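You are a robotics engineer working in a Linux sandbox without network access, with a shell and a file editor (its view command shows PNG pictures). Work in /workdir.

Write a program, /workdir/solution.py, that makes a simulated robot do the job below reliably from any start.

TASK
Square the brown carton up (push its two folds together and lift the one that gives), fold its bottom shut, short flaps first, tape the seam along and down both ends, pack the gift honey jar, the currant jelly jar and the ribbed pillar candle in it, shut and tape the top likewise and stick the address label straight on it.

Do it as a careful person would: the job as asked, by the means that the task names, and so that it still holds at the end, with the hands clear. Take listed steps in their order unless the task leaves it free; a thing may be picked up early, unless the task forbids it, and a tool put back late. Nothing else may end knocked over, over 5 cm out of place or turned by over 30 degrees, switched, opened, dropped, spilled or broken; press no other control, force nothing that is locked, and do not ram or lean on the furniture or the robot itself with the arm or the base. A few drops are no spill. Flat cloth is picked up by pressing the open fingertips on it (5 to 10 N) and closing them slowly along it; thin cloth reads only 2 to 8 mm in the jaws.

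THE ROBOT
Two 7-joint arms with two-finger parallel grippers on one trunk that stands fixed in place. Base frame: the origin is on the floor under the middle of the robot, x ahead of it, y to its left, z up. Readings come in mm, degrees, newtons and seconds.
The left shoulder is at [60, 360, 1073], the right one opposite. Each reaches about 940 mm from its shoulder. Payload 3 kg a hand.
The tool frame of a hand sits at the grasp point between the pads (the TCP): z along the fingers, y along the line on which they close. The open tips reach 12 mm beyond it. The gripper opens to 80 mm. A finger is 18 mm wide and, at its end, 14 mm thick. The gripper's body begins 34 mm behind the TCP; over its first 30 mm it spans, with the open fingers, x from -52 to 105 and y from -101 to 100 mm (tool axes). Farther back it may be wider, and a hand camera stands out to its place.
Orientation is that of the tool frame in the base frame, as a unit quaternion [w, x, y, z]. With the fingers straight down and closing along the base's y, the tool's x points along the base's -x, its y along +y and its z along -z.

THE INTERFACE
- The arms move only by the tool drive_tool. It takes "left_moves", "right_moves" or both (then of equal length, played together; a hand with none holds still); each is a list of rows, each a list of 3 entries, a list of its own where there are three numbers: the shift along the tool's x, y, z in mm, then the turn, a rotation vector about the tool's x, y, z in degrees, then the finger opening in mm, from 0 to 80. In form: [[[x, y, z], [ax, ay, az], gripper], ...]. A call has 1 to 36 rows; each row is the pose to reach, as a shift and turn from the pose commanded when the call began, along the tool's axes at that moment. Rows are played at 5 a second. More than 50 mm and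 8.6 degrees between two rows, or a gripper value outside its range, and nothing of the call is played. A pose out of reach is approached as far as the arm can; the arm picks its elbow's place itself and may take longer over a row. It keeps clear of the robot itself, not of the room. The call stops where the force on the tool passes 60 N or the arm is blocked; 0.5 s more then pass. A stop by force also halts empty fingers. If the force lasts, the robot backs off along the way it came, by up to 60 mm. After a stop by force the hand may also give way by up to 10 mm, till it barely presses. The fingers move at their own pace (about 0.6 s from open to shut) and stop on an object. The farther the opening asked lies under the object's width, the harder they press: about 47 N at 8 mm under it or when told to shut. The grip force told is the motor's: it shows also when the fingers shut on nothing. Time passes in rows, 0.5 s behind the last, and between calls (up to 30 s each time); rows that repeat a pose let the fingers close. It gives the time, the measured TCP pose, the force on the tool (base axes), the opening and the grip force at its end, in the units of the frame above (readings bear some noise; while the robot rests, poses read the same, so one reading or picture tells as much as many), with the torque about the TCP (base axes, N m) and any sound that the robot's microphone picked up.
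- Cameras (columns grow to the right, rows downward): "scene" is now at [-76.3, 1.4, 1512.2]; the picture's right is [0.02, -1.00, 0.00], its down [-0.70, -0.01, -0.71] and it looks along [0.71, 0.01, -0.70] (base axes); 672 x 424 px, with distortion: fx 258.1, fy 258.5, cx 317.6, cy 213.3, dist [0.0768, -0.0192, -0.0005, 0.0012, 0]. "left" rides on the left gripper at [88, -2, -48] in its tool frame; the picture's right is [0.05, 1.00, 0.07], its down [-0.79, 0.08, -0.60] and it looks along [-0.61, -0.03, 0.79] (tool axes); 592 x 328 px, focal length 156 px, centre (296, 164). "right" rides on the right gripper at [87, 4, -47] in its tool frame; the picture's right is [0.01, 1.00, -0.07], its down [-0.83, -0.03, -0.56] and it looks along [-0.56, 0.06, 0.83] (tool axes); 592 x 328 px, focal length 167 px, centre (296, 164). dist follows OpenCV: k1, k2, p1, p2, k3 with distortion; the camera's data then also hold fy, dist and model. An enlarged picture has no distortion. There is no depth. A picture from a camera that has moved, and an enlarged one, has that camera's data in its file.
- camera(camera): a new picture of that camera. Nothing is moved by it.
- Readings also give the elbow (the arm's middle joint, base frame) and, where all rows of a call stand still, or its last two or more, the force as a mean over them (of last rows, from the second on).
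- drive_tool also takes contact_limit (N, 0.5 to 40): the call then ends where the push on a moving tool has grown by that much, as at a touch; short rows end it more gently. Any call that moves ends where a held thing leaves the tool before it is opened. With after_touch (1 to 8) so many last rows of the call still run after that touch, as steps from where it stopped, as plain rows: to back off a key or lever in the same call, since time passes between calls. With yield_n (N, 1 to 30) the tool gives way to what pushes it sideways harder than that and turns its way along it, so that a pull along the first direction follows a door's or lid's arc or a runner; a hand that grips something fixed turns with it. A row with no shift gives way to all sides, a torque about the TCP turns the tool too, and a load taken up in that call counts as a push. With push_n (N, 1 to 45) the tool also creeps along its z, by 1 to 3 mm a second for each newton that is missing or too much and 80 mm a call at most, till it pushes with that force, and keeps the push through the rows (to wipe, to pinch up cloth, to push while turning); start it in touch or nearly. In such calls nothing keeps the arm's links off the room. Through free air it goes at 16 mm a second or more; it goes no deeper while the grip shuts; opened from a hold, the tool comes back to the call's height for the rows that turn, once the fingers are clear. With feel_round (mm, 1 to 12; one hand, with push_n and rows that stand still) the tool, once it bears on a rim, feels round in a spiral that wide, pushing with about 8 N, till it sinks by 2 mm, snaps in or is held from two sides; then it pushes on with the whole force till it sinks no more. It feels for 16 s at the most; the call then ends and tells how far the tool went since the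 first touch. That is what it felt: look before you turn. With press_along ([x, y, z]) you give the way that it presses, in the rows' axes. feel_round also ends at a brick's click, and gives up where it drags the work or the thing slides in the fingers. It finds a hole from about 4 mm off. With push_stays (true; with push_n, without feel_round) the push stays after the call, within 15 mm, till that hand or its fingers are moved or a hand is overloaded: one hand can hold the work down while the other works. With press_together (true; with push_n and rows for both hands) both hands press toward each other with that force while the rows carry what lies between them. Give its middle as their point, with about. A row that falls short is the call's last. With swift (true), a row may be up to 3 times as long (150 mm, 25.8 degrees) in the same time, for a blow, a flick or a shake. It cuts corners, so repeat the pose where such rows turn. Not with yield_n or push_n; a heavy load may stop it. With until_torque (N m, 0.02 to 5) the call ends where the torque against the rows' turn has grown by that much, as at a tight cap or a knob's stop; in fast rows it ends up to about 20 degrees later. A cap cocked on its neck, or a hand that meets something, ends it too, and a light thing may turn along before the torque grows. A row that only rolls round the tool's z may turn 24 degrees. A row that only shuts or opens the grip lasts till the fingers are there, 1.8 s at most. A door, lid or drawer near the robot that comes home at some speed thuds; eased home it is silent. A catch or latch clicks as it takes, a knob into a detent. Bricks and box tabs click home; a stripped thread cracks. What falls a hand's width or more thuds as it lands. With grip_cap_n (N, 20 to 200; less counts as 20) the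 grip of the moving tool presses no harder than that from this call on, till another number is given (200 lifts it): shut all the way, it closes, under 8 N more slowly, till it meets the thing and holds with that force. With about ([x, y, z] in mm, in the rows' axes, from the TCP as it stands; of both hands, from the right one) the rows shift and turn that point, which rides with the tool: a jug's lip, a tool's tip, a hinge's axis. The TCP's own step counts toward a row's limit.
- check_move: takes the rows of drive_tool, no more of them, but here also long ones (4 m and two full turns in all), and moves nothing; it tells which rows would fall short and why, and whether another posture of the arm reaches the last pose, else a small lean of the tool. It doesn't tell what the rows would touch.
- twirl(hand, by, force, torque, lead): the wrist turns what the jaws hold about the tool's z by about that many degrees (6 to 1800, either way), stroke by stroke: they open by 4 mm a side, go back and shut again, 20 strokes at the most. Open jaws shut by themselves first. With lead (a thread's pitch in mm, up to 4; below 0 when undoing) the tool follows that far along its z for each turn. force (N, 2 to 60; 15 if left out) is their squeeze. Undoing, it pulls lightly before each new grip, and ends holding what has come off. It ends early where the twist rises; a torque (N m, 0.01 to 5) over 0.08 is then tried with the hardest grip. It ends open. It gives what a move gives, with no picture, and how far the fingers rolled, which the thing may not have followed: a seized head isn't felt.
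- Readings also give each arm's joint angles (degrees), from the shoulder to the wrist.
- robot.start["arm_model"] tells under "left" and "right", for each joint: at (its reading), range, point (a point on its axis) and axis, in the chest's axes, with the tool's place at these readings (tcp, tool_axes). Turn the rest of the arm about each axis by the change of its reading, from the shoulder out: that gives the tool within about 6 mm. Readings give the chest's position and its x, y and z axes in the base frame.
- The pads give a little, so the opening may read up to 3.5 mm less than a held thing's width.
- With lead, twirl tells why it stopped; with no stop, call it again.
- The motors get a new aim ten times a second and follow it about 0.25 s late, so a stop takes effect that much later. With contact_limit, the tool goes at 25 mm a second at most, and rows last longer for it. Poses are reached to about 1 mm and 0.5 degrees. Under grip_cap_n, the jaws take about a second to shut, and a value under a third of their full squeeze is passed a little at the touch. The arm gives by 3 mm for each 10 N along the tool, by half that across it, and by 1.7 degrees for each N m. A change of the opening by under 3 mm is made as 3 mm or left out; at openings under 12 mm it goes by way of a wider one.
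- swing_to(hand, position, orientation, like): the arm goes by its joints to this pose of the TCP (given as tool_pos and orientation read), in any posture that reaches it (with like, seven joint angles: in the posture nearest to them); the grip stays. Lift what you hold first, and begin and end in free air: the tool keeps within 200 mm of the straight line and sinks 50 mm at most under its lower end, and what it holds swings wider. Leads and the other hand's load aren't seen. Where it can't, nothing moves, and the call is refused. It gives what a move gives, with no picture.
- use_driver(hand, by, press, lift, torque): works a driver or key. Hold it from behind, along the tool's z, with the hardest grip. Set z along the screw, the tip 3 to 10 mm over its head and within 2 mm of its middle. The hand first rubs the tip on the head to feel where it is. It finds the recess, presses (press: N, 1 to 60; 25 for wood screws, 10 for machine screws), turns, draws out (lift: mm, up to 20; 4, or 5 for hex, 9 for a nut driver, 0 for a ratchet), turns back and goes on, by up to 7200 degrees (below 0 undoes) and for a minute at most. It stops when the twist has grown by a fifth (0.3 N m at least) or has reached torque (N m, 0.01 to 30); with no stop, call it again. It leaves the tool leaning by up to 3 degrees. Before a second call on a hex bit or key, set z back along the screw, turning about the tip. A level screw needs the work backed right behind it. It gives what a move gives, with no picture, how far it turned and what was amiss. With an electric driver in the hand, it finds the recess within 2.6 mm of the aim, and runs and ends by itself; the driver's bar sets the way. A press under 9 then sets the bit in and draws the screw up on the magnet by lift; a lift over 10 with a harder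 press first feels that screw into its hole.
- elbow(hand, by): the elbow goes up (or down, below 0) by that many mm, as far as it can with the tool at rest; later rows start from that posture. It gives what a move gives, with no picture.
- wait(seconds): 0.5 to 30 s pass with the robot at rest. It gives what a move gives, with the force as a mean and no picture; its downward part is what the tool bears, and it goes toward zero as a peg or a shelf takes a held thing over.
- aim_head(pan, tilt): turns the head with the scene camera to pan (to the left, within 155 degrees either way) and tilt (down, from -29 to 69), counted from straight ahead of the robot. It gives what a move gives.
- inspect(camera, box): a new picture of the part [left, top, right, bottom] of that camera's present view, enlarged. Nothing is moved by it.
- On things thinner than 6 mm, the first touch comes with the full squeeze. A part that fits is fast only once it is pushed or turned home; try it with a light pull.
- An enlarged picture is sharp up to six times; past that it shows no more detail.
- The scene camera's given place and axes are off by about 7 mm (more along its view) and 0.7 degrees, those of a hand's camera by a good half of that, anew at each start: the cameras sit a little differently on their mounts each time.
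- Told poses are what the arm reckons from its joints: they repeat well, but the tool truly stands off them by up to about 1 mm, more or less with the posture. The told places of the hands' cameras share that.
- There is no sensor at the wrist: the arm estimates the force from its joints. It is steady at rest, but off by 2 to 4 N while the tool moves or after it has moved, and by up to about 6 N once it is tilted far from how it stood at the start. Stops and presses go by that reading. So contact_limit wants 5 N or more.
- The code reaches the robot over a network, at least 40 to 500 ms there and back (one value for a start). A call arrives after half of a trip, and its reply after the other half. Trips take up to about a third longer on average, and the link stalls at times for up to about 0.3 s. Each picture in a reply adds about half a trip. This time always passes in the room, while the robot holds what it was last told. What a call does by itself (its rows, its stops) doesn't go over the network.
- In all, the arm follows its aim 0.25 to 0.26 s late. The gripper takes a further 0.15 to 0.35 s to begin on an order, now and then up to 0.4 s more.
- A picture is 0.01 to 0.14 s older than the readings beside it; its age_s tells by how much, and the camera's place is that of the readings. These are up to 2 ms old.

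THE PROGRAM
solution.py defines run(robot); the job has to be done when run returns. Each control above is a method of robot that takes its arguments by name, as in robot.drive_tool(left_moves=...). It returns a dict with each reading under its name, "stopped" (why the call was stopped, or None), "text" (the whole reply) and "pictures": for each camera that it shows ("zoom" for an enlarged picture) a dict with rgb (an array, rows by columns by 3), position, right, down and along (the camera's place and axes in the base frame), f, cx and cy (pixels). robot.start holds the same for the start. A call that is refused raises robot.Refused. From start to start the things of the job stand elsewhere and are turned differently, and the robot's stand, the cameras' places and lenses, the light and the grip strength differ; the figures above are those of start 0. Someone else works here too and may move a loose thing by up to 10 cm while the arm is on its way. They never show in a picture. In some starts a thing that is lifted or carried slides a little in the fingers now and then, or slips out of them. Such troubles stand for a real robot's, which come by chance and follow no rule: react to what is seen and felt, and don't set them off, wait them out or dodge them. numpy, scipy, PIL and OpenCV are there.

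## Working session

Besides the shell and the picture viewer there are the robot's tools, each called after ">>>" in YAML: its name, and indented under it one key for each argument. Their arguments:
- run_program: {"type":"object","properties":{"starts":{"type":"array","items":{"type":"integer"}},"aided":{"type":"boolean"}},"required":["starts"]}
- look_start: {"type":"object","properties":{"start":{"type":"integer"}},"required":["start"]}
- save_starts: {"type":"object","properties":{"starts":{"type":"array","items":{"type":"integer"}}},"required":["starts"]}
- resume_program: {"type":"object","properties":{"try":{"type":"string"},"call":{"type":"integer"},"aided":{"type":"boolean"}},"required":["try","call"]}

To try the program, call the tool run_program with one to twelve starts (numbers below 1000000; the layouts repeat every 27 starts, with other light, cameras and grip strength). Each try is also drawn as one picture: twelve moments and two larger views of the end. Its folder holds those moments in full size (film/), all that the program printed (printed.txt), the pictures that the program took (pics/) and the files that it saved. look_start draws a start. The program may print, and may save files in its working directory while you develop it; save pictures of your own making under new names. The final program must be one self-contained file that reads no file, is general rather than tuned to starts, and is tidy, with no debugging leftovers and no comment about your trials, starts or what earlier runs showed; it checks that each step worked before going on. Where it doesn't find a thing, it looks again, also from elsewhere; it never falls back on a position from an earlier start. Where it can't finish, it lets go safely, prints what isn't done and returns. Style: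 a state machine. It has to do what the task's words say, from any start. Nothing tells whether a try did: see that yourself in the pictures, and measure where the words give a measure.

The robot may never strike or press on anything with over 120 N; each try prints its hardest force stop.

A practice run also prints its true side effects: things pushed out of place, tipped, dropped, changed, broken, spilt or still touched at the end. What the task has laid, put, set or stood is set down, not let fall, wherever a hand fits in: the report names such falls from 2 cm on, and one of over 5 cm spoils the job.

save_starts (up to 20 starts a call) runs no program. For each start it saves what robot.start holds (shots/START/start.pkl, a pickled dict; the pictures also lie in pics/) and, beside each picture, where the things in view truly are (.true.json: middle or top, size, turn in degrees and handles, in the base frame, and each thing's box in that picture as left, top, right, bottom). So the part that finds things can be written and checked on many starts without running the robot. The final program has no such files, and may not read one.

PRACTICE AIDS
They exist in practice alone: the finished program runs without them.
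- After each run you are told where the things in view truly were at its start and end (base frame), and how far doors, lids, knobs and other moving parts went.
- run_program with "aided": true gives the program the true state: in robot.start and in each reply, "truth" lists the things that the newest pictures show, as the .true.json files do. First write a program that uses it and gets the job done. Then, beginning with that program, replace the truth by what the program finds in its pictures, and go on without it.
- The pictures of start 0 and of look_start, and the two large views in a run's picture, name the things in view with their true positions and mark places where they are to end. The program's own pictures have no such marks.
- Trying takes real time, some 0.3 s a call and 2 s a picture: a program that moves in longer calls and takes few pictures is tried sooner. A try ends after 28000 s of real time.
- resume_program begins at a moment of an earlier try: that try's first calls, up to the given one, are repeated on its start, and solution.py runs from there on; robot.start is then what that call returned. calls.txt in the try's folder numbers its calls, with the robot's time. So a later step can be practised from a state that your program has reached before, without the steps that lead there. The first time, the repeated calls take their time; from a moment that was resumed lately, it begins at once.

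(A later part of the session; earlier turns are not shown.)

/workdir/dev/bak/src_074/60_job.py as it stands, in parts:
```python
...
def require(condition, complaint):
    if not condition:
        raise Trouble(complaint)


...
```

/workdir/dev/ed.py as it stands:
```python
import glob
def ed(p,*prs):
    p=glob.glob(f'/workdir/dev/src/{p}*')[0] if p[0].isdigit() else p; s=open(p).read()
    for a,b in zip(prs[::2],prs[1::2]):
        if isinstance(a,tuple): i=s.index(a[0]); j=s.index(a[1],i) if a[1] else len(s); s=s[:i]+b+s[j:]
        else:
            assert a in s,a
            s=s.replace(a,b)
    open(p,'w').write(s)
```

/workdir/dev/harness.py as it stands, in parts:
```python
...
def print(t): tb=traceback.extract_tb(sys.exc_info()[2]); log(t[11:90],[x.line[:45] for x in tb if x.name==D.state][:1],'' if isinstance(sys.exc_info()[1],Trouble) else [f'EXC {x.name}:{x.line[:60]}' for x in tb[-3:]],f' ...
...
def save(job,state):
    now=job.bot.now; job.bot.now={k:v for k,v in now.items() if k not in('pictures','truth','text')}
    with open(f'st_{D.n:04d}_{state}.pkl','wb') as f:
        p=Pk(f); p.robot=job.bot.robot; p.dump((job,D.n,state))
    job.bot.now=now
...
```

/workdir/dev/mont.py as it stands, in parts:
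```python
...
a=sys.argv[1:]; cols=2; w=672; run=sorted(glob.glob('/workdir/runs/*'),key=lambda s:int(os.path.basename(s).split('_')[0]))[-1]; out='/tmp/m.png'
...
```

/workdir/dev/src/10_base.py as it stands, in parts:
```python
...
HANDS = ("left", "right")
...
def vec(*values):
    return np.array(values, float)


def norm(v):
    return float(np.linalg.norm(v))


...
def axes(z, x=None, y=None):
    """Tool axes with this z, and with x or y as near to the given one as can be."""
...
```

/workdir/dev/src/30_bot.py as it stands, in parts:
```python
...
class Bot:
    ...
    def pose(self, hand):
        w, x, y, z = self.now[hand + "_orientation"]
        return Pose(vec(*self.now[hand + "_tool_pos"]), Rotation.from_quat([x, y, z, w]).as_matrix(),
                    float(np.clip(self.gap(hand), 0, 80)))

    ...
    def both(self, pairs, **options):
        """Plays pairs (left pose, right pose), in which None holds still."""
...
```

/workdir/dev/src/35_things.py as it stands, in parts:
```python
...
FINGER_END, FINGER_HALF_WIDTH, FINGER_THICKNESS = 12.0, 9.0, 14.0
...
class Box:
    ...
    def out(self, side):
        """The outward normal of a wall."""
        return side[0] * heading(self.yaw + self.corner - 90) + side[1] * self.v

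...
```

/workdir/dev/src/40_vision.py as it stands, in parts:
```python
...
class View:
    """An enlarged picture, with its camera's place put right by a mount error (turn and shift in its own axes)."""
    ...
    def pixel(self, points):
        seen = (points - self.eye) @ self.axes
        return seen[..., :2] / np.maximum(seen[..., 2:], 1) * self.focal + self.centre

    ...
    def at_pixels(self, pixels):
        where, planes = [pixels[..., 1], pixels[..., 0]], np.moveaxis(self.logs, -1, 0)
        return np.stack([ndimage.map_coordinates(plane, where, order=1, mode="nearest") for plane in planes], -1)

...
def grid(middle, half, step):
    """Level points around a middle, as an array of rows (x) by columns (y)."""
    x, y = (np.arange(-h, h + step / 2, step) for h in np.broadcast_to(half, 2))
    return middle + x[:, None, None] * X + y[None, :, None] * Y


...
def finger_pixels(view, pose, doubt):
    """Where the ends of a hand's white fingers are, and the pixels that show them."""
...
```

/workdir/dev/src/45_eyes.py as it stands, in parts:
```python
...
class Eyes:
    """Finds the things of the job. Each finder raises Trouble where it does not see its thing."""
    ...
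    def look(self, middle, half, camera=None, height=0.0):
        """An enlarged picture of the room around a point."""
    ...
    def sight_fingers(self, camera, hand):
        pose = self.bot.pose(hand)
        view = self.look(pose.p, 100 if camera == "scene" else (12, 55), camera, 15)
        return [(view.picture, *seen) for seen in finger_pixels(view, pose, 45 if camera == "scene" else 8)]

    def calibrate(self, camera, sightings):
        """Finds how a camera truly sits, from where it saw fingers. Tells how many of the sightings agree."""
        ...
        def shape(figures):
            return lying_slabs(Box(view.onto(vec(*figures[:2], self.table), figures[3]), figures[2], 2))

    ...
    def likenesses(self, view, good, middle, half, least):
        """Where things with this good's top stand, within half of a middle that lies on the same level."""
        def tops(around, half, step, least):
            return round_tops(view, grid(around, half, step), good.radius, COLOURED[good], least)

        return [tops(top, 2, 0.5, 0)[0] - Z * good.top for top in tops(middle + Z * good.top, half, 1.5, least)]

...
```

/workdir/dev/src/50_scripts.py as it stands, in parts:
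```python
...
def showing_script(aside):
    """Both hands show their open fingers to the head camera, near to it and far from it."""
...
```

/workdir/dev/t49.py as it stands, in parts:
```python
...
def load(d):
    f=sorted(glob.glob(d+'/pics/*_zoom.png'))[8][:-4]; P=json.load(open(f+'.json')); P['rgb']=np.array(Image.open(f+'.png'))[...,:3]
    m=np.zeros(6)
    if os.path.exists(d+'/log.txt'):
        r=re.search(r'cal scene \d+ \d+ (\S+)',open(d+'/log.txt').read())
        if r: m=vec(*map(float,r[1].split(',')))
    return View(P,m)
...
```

```bash
cd /workdir/dev; cat > t_cal.py <<'E'
import sys,json,glob,builtins
from PIL import Image
exec(''.join(open(f).read() for f in sorted(glob.glob('/workdir/dev/src/*.py'))))
def pic(d,n):
    P=json.load(open(f'{d}/pics/{n}_zoom.json')); P={k:np.array(v) if isinstance(v,list) else v for k,v in P.items()}; P['rgb']=np.array(Image.open(f'{d}/pics/{n}_zoom.png').convert('RGB')); return P
if __name__=='__main__':
  poses=dict(zip(HANDS,showing_script(0)['show'][-1])); A=[]
  for d in sorted(sum((glob.glob(f'/workdir/runs/{r}_*') for r in sys.argv[1:]),[])):
    e=Eyes.__new__(Eyes); e.mounts={}
    for h,n in zip(HANDS,('014','015')):
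        try: P=pic(d,n)
        except Exception: continue
        if P['rgb'].shape[1]!=592: continue
        v=View(P,np.zeros(6)); si=[(P,*x) for x in finger_pixels(v,poses[h],8)]; k=e.calibrate(h,si); m=e.mounts[h]; A.append(m)
        if k<2 or norm(m[3:])>8: print(d[14:],h,len(si),k,np.round(m,1))
  A=np.array(A); print(len(A),np.round(A.std(0),2),np.round(np.percentile(np.abs(A),95,axis=0),1))
E
timeout 550 python t_cal.py 13[0-9] 140 141 149 150 151
```

```text
130_start223 left 0 0 [0. 0. 0. 0. 0. 0.]
130_start224 left 0 0 [0. 0. 0. 0. 0. 0.]
130_start225 left 1 1 [-0.1  0.   0.   0.7  2.1 -3.1]
130_start226 left 0 0 [0. 0. 0. 0. 0. 0.]
130_start227 left 0 0 [0. 0. 0. 0. 0. 0.]
130_start228 right 1 1 [-0.1  0.1  0.   1.4  4.4 -4.4]
130_start230 right 1 1 [ 0.  -0.1  0.  -2.1 -0.7  3.5]
130_start231 left 0 0 [0. 0. 0. 0. 0. 0.]
130_start232 left 0 0 [0. 0. 0. 0. 0. 0.]
130_start233 right 1 1 [ 0.1 -0.  -0.  -0.3 -3.2  4.9]
131_start20 right 2 2 [-0.1  0.   0.  -0.1  6.8  4.1]
131_start21 right 1 1 [ 0.   0.1 -0.   2.8  0.5  3.6]
131_start243 left 0 0 [0. 0. 0. 0. 0. 0.]
131_start244 left 0 0 [0. 0. 0. 0. 0. 0.]
131_start245 left 0 0 [0. 0. 0. 0. 0. 0.]
131_start246 left 1 1 [ 0.  -0.1  0.1 -4.3  0.3  4.8]
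131_start247 left 0 0 [0. 0. 0. 0. 0. 0.]
131_start25 left 0 0 [0. 0. 0. 0. 0. 0.]
133_start230 right 1 1 [ 0.  -0.1  0.  -2.4 -0.6  3.8]
133_start76 left 0 0 [0. 0. 0. 0. 0. 0.]
134_start238 right 1 1 [-0.1  0.1  0.   3.2  2.6 -6.4]
134_start239 left 1 1 [-0.  -0.   0.  -1.   0.9  0.6]
134_start240 right 1 1 [ 0.1  0.1  0.   1.5 -2.6  5.4]
134_start242 left 0 0 [0. 0. 0. 0. 0. 0.]
134_start263 left 0 0 [0. 0. 0. 0. 0. 0.]
134_start264 left 0 0 [0. 0. 0. 0. 0. 0.]
134_start266 left 0 0 [0. 0. 0. 0. 0. 0.]
134_start268 right 1 1 [-0.   0.  -0.   0.7  1.4 -0.2]
135_start212521 left 0 0 [0. 0. 0. 0. 0. 0.]
135_start268925 right 1 1 [-0.   0.1 -0.   2.9  1.4 -4.3]
135_start30994 left 0 0 [0. 0. 0. 0. 0. 0.]
135_start376181 left 0 0 [0. 0. 0. 0. 0. 0.]
135_start419008 left 1 1 [-0.1  0.1 -0.1  2.8  3.6  1.6]
135_start419008 right 1 1 [ 0.  -0.1  0.  -2.7  0.3  3.3]
135_start569620 right 1 1 [ 0.1  0.   0.   0.5 -2.   2.7]
135_start645982 left 0 0 [0. 0. 0. 0. 0. 0.]
135_start652195 left 0 0 [0. 0. 0. 0. 0. 0.]
135_start809780 left 1 1 [-0.1 -0.   0.1 -0.8  4.1 -1.3]
140_start124850 left 0 0 [0. 0. 0. 0. 0. 0.]
140_start133421 left 0 0 [0. 0. 0. 0. 0. 0.]
140_start213853 right 1 1 [-0.   0.1 -0.   1.8  0.9 -3.1]
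140_start248523 left 1 1 [-0.1  0.1  0.   1.8  4.3 -6.1]
140_start248523 right 1 1 [ 0.1  0.1  0.   2.  -3.2  5.3]
140_start254553 left 0 0 [0. 0. 0. 0. 0. 0.]
140_start292365 left 1 1 [ 0.   0.   0.   0.1 -0.7  0.6]
140_start292365 right 1 1 [ 0.1  0.  -0.   0.7 -3.   2.2]
140_start790425 left 0 0 [0. 0. 0. 0. 0. 0.]
141_start167124 left 0 0 [0. 0. 0. 0. 0. 0.]
141_start29608 left 0 0 [0. 0. 0. 0. 0. 0.]
141_start356975 left 0 0 [0. 0. 0. 0. 0. 0.]
141_start436970 left 1 1 [ 0.1  0.   0.1  0.5 -5.2  7.2]
141_start436970 right 1 1 [ 0.1  0.1  0.   1.5 -2.4  4.5]
141_start651835 left 0 0 [0. 0. 0. 0. 0. 0.]
141_start71642 left 0 0 [0. 0. 0. 0. 0. 0.]
141_start720963 left 1 1 [-0.1 -0.1 -0.  -2.4  2.4 -5. ]
141_start75840 left 0 0 [0. 0. 0. 0. 0. 0.]
149_start108713 left 0 0 [0. 0. 0. 0. 0. 0.]
149_start206846 right 2 2 [ 0.   0.2 -0.3  8.8 -0.7 -1.6]
149_start234768 left 0 0 [0. 0. 0. 0. 0. 0.]
149_start329558 left 0 0 [0. 0. 0. 0. 0. 0.]
149_start399154 left 0 0 [0. 0. 0. 0. 0. 0.]
149_start457338 left 0 0 [0. 0. 0. 0. 0. 0.]
149_start608045 left 1 1 [ 0.1  0.1  0.   2.  -1.6  5. ]
150_start318207 left 0 0 [0. 0. 0. 0. 0. 0.]
150_start608045 left 1 1 [ 0.   0.1 -0.   1.9 -1.5  4.6]
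151_start149082 left 0 0 [0. 0. 0. 0. 0. 0.]
151_start237945 left 0 0 [0. 0. 0. 0. 0. 0.]
151_start55871 left 0 0 [0. 0. 0. 0. 0. 0.]
151_start593618 left 0 0 [0. 0. 0. 0. 0. 0.]
151_start672390 right 1 1 [ 0.   0.1 -0.   2.6  0.2  2.8]
151_start726451 left 0 0 [0. 0. 0. 0. 0. 0.]
151_start815729 left 1 1 [ 0.1  0.  -0.1  2.2 -6.   5.7]
151_start815729 right 1 1 [ 0.   0.   0.  -0.1 -1.3  1. ]
151_start860133 left 1 1 [-0.  -0.1  0.  -2.5  0.9  2.6]
151_start951340 left 1 1 [ 0.1 -0.   0.1 -1.5 -4.1  3.2]
165 [0.05 0.12 0.22 2.33 2.46 2.61] [0.1 0.2 0.5 4.6 5.  4.9]
```

```bash
cd /workdir/dev; cat > t_cal2.py <<'E'
from t_cal import *
poses=dict(zip(HANDS,showing_script(0)['show'][-1])); out=[]
for d,h,n in [('151_start815729','left','014'),('151_start815729','right','015'),('151_start55871','left','014'),('151_start149082','left','014'),('151_start38294','left','014'),('150_start608045','left','014')]:
    P=pic('/workdir/runs/'+d,n); v=View(P,np.zeros(6)); pose=poses[h]; si=finger_pixels(v,pose,8); im=P['rgb'].copy()
    print(d,h,np.round((P['position']-pose.p)@pose.R,1))
    for side in(1,-1):
        q=np.array([v.pixel(pose.p+pose.R@vec(FINGER_HALF_WIDTH,side*(40+y),z)) for y,z in((9,-4),(9,10.7),(14,10.7),(14,-4))])
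        cv2.polylines(im,[np.int32(q)],False,(0,255,255),1)
    for p,px in si: cv2.circle(im,tuple(int(x) for x in px),4,(255,0,0),-1)
    f=f'/tmp/c_{d[9:]}{h}.png'; Image.fromarray(im).save(f); out.append(f)
import os; os.system('python mont.py -c 3 -w 500 '+' '.join(out))
E
python t_cal2.py
```

```text
/workdir/runs/151_start55871 (1500, 554) ['c_815729left.png', 'c_815729right.png', 'c_55871left.png', 'c_149082left.png', 'c_38294left.png', 'c_608045left.png']
151_start815729 left [ 95.2  -5.7 -47.5]
151_start815729 right [ 91.4   1.  -49.4]
151_start55871 left [ 165.3 -461.6  -31.7]
151_start149082 left [ 167.4 -458.9  -31.9]
151_start38294 left [ 89.2  -3.  -50.7]
150_start608045 left [ 89.6  -0.5 -46.9]
```

View /tmp/m.png

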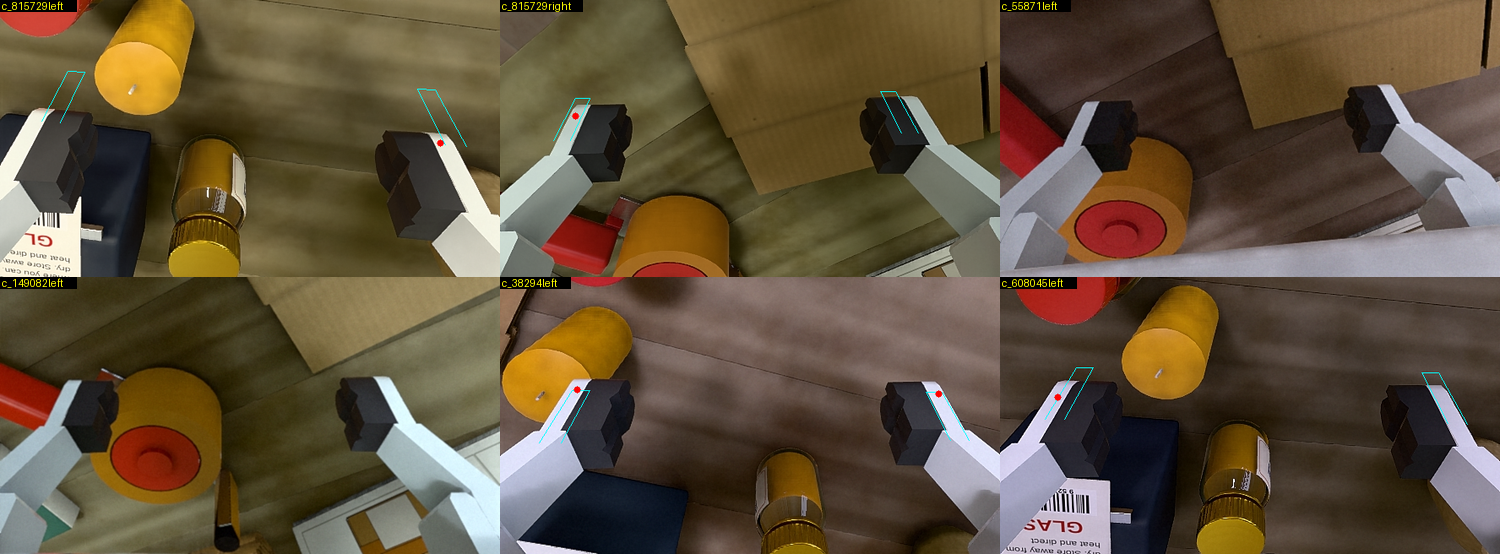

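```bash
cd /workdir/dev; cat > t_cal3.py <<'E'
from t_cal import *
d='/workdir/runs/151_start815729'; e=Eyes.__new__(Eyes); e.mounts={}
poses=dict(zip(HANDS,showing_script(0)['show'][-1]))
P=pic(d,'014'); v=View(P,np.zeros(6)); si=[(P,*x) for x in finger_pixels(v,poses['left'],8)]; e.calibrate('left',si); m1=e.mounts['left']
ends=[poses['left'].p+poses['left'].R@vec(9,s*51.4,6) for s in(1,-1)]; print([v.pixel(x) for x in ends],si[0][2])
e.calibrate('left',[si[0],(P,ends[1],vec(41,119)*592/500)]); m2=e.mounts['left']
print(JELLY,CANDLE)
for m in(np.zeros(6),m1,m2):
    print(np.round(m,1))
    for n,g,p in(('069',JELLY,(656,23)),('082',JELLY,(578,161)),('085',JELLY,(578,161)),('118',CANDLE,(703,75)),('158',CANDLE,(568,255))):
        p=vec(*p,748); v=View(pic(d,n),m); print('  ',n,[np.round(x-p)[:2] for x in e.likenesses(v,g,p,18,0.3)],[np.round(x-p)[:2] for x in e.likenesses(v,g,p,60,0.2)][:2])
E
python t_cal3.py
```

```text
[array([514.69092457, 125.4358368 ]), array([ 82.40631364, 101.89152649])] [521.63933187 169.28592072]
Good(name='jelly jar', radius=22, top=70, grip=66, body=25) Good(name='pillar candle', radius=23.5, top=55, grip=56, body=23.5)
[0. 0. 0. 0. 0. 0.]
   069 [array([20., -1.])] [array([20., -1.])]
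   082 [] [array([23., -1.])]
   085 [] [array([23., -0.])]
   118 [array([20., -0.])] [array([22., -2.])]
   158 [] [array([26., -0.])]
[ 0.1  0.  -0.1  2.2 -6.   5.7]
   069 [array([4., 0.])] [array([4., 0.])]
   082 [array([6., 0.])] [array([6., 0.])]
   085 [array([6., 0.])] [array([6., 0.])]
   118 [array([8., 0.])] [array([8., 0.]), array([54., 40.])]
   158 [array([9., 0.])] [array([9., 0.])]
[ 0.1  0.  -0.1  3.5 -4.6  7.7]
   069 [array([5., 2.])] [array([5., 2.])]
   082 [array([6., 2.])] [array([6., 2.])]
   085 [array([6., 2.])] [array([6., 2.])]
   118 [array([8., 2.])] [array([8., 2.]), array([54., 42.])]
   158 [array([9., 2.])] [array([9., 2.])]
```

```bash
cd /workdir/dev; cat > t_cal4.py <<'E'
from t_cal import *
def new(view, pose, doubt, play=5):
    def marks(side, spots):
        return np.array([pose.p + pose.R @ vec(FINGER_HALF_WIDTH, side * (pose.gap / 2 + y), z) for y, z in spots])
    heights = (-4, -1, 2, 5, 8)
    pairs = [((10.2, z), (7.6, z)) for z in heights] + [((12.6, z), (15.4, z)) for z in heights]
    pairs += [((y, 9.2), (y, 12.2)) for y in (10.4, 11, 11.6, 12.2)]
    def match(side, shifts):
        inner, outer = (view.at_pixels(view.pixel(marks(side, spots)) + shifts[:, None]).min(-1) for spots in zip(*pairs))
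        return np.tanh(0.6 * (inner - outer)).mean(1)
    scale = view.focal / ((pose.p - view.eye) @ view.axes[:, 2])
    shifts = grid(np.zeros(3), doubt, doubt / 45).reshape(-1, 3)[:, :2] * scale
    common = shifts[np.argmax(sum(ndimage.maximum_filter(match(side, shifts).reshape(91, 91), 1+90*play//doubt) for side in (1, -1)))]
    shifts = common + grid(np.zeros(3), 5, 0.2).reshape(-1, 3)[:, :2] * scale
    sightings = []; S=[]
    for side in (1, -1):
        score, end = match(side, shifts), marks(side, [(11.4, 6)])[0]; S.append(score.max())
        if score.max() > 0.25:
            sightings.append((end, view.pixel(end) + shifts[score.argmax()]))
    return sightings,S
poses=dict(zip(HANDS,showing_script(0)['show'][-1])); A=[]; SS=[]; out=[]; one=0; RES=[]
for d in sorted(sum((glob.glob(f'/workdir/runs/{r}_*') for r in sys.argv[1:]),[])):
    e=Eyes.__new__(Eyes); e.mounts={}
    for f in sorted(glob.glob(d+'/pics/01[2-7]_zoom.png')):
        P=pic(d,f[-12:-9])
        if P['rgb'].shape[1]!=592: continue
        h=min(HANDS,key=lambda h:norm(P['position']-poses[h].p))
        if norm(P['position']-poses[h].p)>130: continue
        v=View(P,np.zeros(6)); so=finger_pixels(v,poses[h],8); one+=len(so)<2; sn,S=new(v,poses[h],15); SS+=S
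        k=e.calibrate(h,[(P,*x) for x in sn]); m=e.mounts[h]; A.append(m); w=View(P,m); res=max(norm(w.pixel(p)-px) for p,px in sn); RES.append(res)
        dif=max([min(norm(a[1]-b[1]) for b in sn) for a in so]+[0])
        if k<2 or dif>6 or res>5:
            print(d[14:],h,len(so),k,round(dif),round(res,1),np.round(S,2),np.round(m[3:],1)); im=P['rgb'].copy()
            for p,px in so: cv2.circle(im,tuple(int(x) for x in px),6,(0,255,255),1)
            for p,px in sn: cv2.circle(im,tuple(int(x) for x in px),4,(255,0,0),-1)
            g=f'/tmp/c_{d[23:]}{h}.png'; Image.fromarray(im).save(g); out.append(g)
A=np.array(A); print(len(A),'old short:',one,np.round(A.std(0),2),np.round(np.abs(A).max(0),1),np.round(np.percentile(SS,[0,1,10,50]),2),np.round(np.percentile(RES,[50,90,100]),1))
import os; os.system('python mont.py -c 4 -w 380 '+' '.join(out[:12]))
E
timeout 550 python t_cal4.py 12[0-9] 13[0-9] 140 141 149 150 151
```

```text
/workdir/runs/151_start55871 (1520, 630) ['c_207left.png', 'c_219left.png', 'c_220right.png', 'c_200left.png', 'c_220right.png', 'c_205right.png', 'c_220right.png', 'c_223left.png', 'c_223right.png', 'c_226left.png', 'c_226right.png', 'c_231right.png']
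124_start207 left 1 2 9 0.3 [0.75 0.52] [2.2 0.7 8. ]
124_start219 left 1 2 6 0.2 [0.65 0.63] [2.5 1.3 7.4]
124_start220 right 2 2 33 0.1 [0.75 0.54] [-2.8  0.6  7.1]
126_start200 left 2 2 12 0.2 [0.62 0.61] [-3.6 -0.6 -7.2]
126_start220 right 2 2 33 0.1 [0.75 0.54] [-2.8  0.6  7.1]
127_start205 right 1 2 10 0.2 [0.69 0.63] [-0.8  3.5  8.1]
127_start220 right 2 2 34 0.3 [0.75 0.54] [-2.   0.4  7.5]
130_start223 left 1 2 6 0.6 [0.63 0.63] [-3.5 -3.4 -8.9]
130_start223 right 1 1 1 0.1 [0.65 0.25] [-3.4 -3.2  7.3]
130_start226 left 2 2 46 0.2 [0.56 0.54] [-1.5  3.3  8.3]
130_start226 right 1 2 6 0.4 [0.64 0.47] [ 1.6  0.8 -8.7]
130_start231 right 2 2 15 0.5 [0.62 0.75] [2.4 1.  6.4]
130_start233 right 1 2 10 0.3 [0.63 0.41] [ 2.8 -0.5  7.6]
131_start24 right 2 2 12 0.6 [0.66 0.57] [-2.6 -0.9  6.3]
131_start243 left 1 1 5 0.2 [0.5  0.24] [-4.   3.6  3.4]
131_start244 left 2 2 48 0.8 [0.58 0.62] [3.4 6.4 7.9]
131_start245 left 2 2 8 0.1 [0.59 0.7 ] [-2.8 -3.3  5.3]
131_start247 left 2 2 38 0.1 [0.75 0.7 ] [-0.2  1.2  5.1]
131_start26 left 2 2 40 0.2 [0.62 0.67] [1.6 1.9 8. ]
134_start238 left 2 2 8 0.3 [0.67 0.76] [4.  1.2 6.3]
134_start240 right 1 2 28 1.4 [0.68 0.31] [-3.   1.7  7.7]
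134_start242 left 1 2 8 0.3 [0.51 0.55] [-1.3  0.9  8.5]
134_start264 left 2 2 9 0.2 [0.66 0.6 ] [-1.8  2.4  4.9]
135_start212521 left 2 2 9 0.3 [0.61 0.65] [5.2 4.5 6. ]
135_start376181 left 2 2 39 0.1 [0.72 0.68] [-2.8  1.   5.7]
135_start419008 left 1 2 6 0.3 [0.7  0.73] [-2.4  6.5  7.7]
135_start809780 right 2 2 10 0.1 [0.62 0.61] [-0.9  5.9 -6. ]
140_start133421 right 2 2 11 0.5 [0.65 0.52] [-0.9  4.5  5.6]
140_start248523 right 1 1 0 0.1 [0.22 0.77] [ 2.1 -3.2  5.3]
140_start292365 left 1 2 8 0.3 [0.46 0.54] [-5.8  2.   7.6]
141_start29608 left 2 2 6 0.7 [0.58 0.64] [0.9 1.6 5.6]
141_start555963 left 2 2 11 0.2 [0.72 0.61] [ 4.2 -2.5  5.6]
149_start162857 right 2 2 7 0.4 [0.69 0.63] [-2.   3.4 -6. ]
149_start206846 left 2 2 11 0.1 [0.61 0.65] [-0.5  0.2 -6.7]
149_start206846 right 2 2 6 0.2 [0.69 0.68] [ 9.4 -0.6 -3.1]
149_start234768 left 2 2 17 0.3 [0.63 0.6 ] [-0.8  4.2  6.7]
149_start329558 left 2 2 11 0.4 [0.79 0.55] [-3.1 -2.6  5.1]
149_start399154 left 2 2 9 0.4 [0.66 0.76] [-1.  -1.2 -5. ]
149_start457338 left 1 2 12 0.1 [0.39 0.76] [-1.4  0.3  7.7]
151_start481766 right 2 2 11 0.2 [0.7  0.52] [-4.5  3.5  6.7]
151_start672390 left 2 2 6 0.8 [0.71 0.59] [-6.1  1.3  4.2]
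151_start672390 right 1 2 31 3.1 [0.69 0.27] [-3.   6.   7.1]
151_start726451 right 2 2 7 0.4 [0.72 0.56] [2.1 4.  5.8]
268 old short: 72 [0.06 0.16 0.35 2.69 2.62 4.45] [ 0.2  0.7  2.2  9.4  7.9 10. ] [0.22 0.33 0.53 0.64] [0.3 0.6 3.5]
```

View /tmp/m.png

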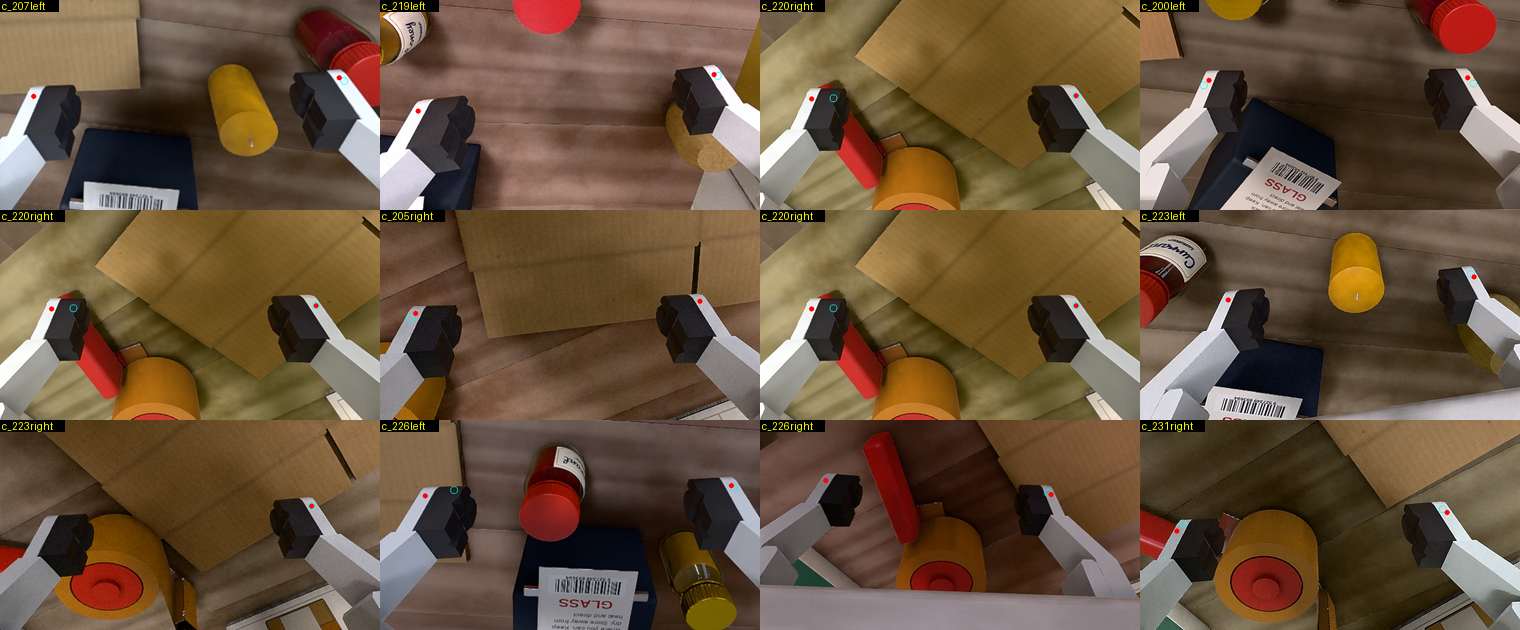

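```bash
cd /workdir/dev; cat > e1.py <<'E'
from ed import ed
ed('40','''def finger_pixels(view, pose, doubt):
    """Where the ends of a hand's white fingers are, and the pixels that show them."""''',
'''def finger_pixels(view, pose, doubt, play):
    """The ends of a hand's white fingers, with their pixels. Both may show off by doubt, and each by some play."""''',
'''    common = shifts[np.argmax(sum(ndimage.maximum_filter(match(side, shifts).reshape(91, 91), 5) for side in (1, -1)))]
    shifts = common + grid(np.zeros(3), min(5, doubt / 3), 0.2).reshape(-1, 3)[:, :2] * scale
''','''    both = sum(ndimage.maximum_filter(match(side, shifts).reshape(91, 91), 1 + 90 * play // doubt) for side in (1, -1))
    shifts = shifts[both.argmax()] + grid(np.zeros(3), play + 3, 0.2).reshape(-1, 3)[:, :2] * scale
''')
ed('45','''        view = self.look(pose.p, 100 if camera == "scene" else (12, 55), camera, 15)
        return [(view.picture, *seen) for seen in finger_pixels(view, pose, 45 if camera == "scene" else 8)]
''','''        half, doubt, play = (100, 45, 2) if camera == "scene" else ((12, 64), 15, 5)
        view = self.look(pose.p, half, camera, 15)
        return [(view.picture, *seen) for seen in finger_pixels(view, pose, doubt, play)]
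''')
ed('60','''            eyes.calibrate(hand, eyes.sight_fingers(hand, hand))
''','''            require(eyes.calibrate(hand, eyes.sight_fingers(hand, hand)), f"the {hand} camera makes out no finger")
''','''        stage = state, len(self.undone), len(self.unpacked)
''','''        stage = state, len(self.undone), len(self.unpacked), self.handled
''')
E
python e1.py; sed -i 's/so=finger_pixels(v,poses\[h\],8)/so=finger_pixels(v,poses[h],15,5)/; s/dif>6/dif>3/' t_cal4.py; timeout 500 python t_cal4.py 12[0-9] 13[0-9] 140 141 149 150 151; grep -n "class Good" -B2 -A8 src/*.py; sed -n '/states: the tape/,/def check_tape/p' src/60_job.py
```

```text
/workdir/runs/151_start55871 (1520, 630) ['c_205right.png', 'c_207left.png', 'c_219left.png', 'c_205right.png', 'c_207left.png', 'c_216right.png', 'c_205right.png', 'c_222left.png', 'c_223left.png', 'c_223right.png', 'c_226left.png', 'c_226right.png']
124_start205 right 2 2 8 0.3 [0.69 0.65] [-0.4  3.2  8. ]
124_start207 left 2 2 9 0.3 [0.75 0.52] [2.2 0.7 8. ]
124_start219 left 2 2 6 0.2 [0.65 0.63] [2.5 1.3 7.4]
126_start205 right 2 2 10 0.3 [0.66 0.62] [-0.7  2.9  8.1]
126_start207 left 2 2 8 0.3 [0.75 0.5 ] [0.3 0.1 8. ]
126_start216 right 2 2 4 0.5 [0.65 0.62] [ 1.   2.8 -8.9]
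127_start205 right 2 2 10 0.2 [0.69 0.63] [-0.8  3.5  8.1]
130_start222 left 2 2 6 0.3 [0.68 0.54] [0.5 4.  4.2]
130_start223 left 2 2 6 0.6 [0.63 0.63] [-3.5 -3.4 -8.9]
130_start223 right 2 1 403 0.1 [0.65 0.25] [-3.4 -3.2  7.3]
130_start226 left 2 2 6 0.2 [0.56 0.54] [-1.5  3.3  8.3]
130_start226 right 2 2 6 0.4 [0.64 0.47] [ 1.6  0.8 -8.7]
130_start230 right 2 2 3 0.2 [0.7  0.54] [0.2 2.1 7.2]
130_start232 left 2 2 5 0.6 [0.56 0.56] [3.9 3.8 3.5]
130_start233 right 2 2 10 0.3 [0.63 0.41] [ 2.8 -0.5  7.6]
131_start243 left 2 1 504 0.2 [0.5  0.24] [-4.   3.6  3.4]
131_start244 left 2 2 10 0.8 [0.58 0.62] [3.4 6.4 7.9]
131_start246 left 2 2 20 1.6 [0.65 0.36] [-2.2  4.2  8.3]
131_start246 right 2 2 4 0.3 [0.72 0.59] [-3.7  2.1 -0.1]
131_start25 right 2 2 4 0.5 [0.6 0.7] [-0.5 -0.2  7.2]
131_start26 left 2 2 6 0.2 [0.62 0.67] [1.6 1.9 8. ]
134_start240 right 2 2 24 1.4 [0.68 0.31] [-3.   1.7  7.7]
134_start242 left 2 2 8 0.3 [0.51 0.55] [-1.3  0.9  8.5]
135_start419008 left 2 2 7 0.3 [0.7  0.73] [-2.4  6.5  7.7]
140_start248523 right 1 1 0 0.1 [0.22 0.77] [ 2.1 -3.2  5.3]
140_start292365 left 2 2 8 0.3 [0.46 0.54] [-5.8  2.   7.6]
141_start436970 left 2 2 4 0.1 [0.51 0.65] [-0.6 -5.3  7.6]
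141_start75840 right 2 2 6 0.5 [0.69 0.51] [0.6 0.  8.4]
149_start457338 left 2 2 12 0.1 [0.39 0.76] [-1.4  0.3  7.7]
150_start318207 right 2 2 3 0.3 [0.69 0.58] [-1.8  6.2 -1.7]
151_start672390 right 2 2 26 3.1 [0.69 0.27] [-3.   6.   7.1]
151_start815729 left 2 2 14 0.2 [0.57 0.63] [ 4.  -4.6  8. ]
151_start860133 left 2 2 25 3.5 [0.55 0.28] [1.3 6.  8.5]
268 old short: 1 [0.06 0.16 0.35 2.69 2.62 4.45] [ 0.2  0.7  2.2  9.4  7.9 10. ] [0.22 0.33 0.53 0.64] [0.3 0.6 3.5]
src/35_things.py-53-
src/35_things.py-54-@dataclass(frozen=True)
src/35_things.py:55:class Good:
src/35_things.py-56-    """A thing to pack: the radius and height of its round top, the height of the grip, the radius of its body."""
src/35_things.py-57-    name: str
src/35_things.py-58-    radius: float
src/35_things.py-59-    top: float
src/35_things.py-60-    grip: float
src/35_things.py-61-    body: float
src/35_things.py-62-
src/35_things.py-63-
```

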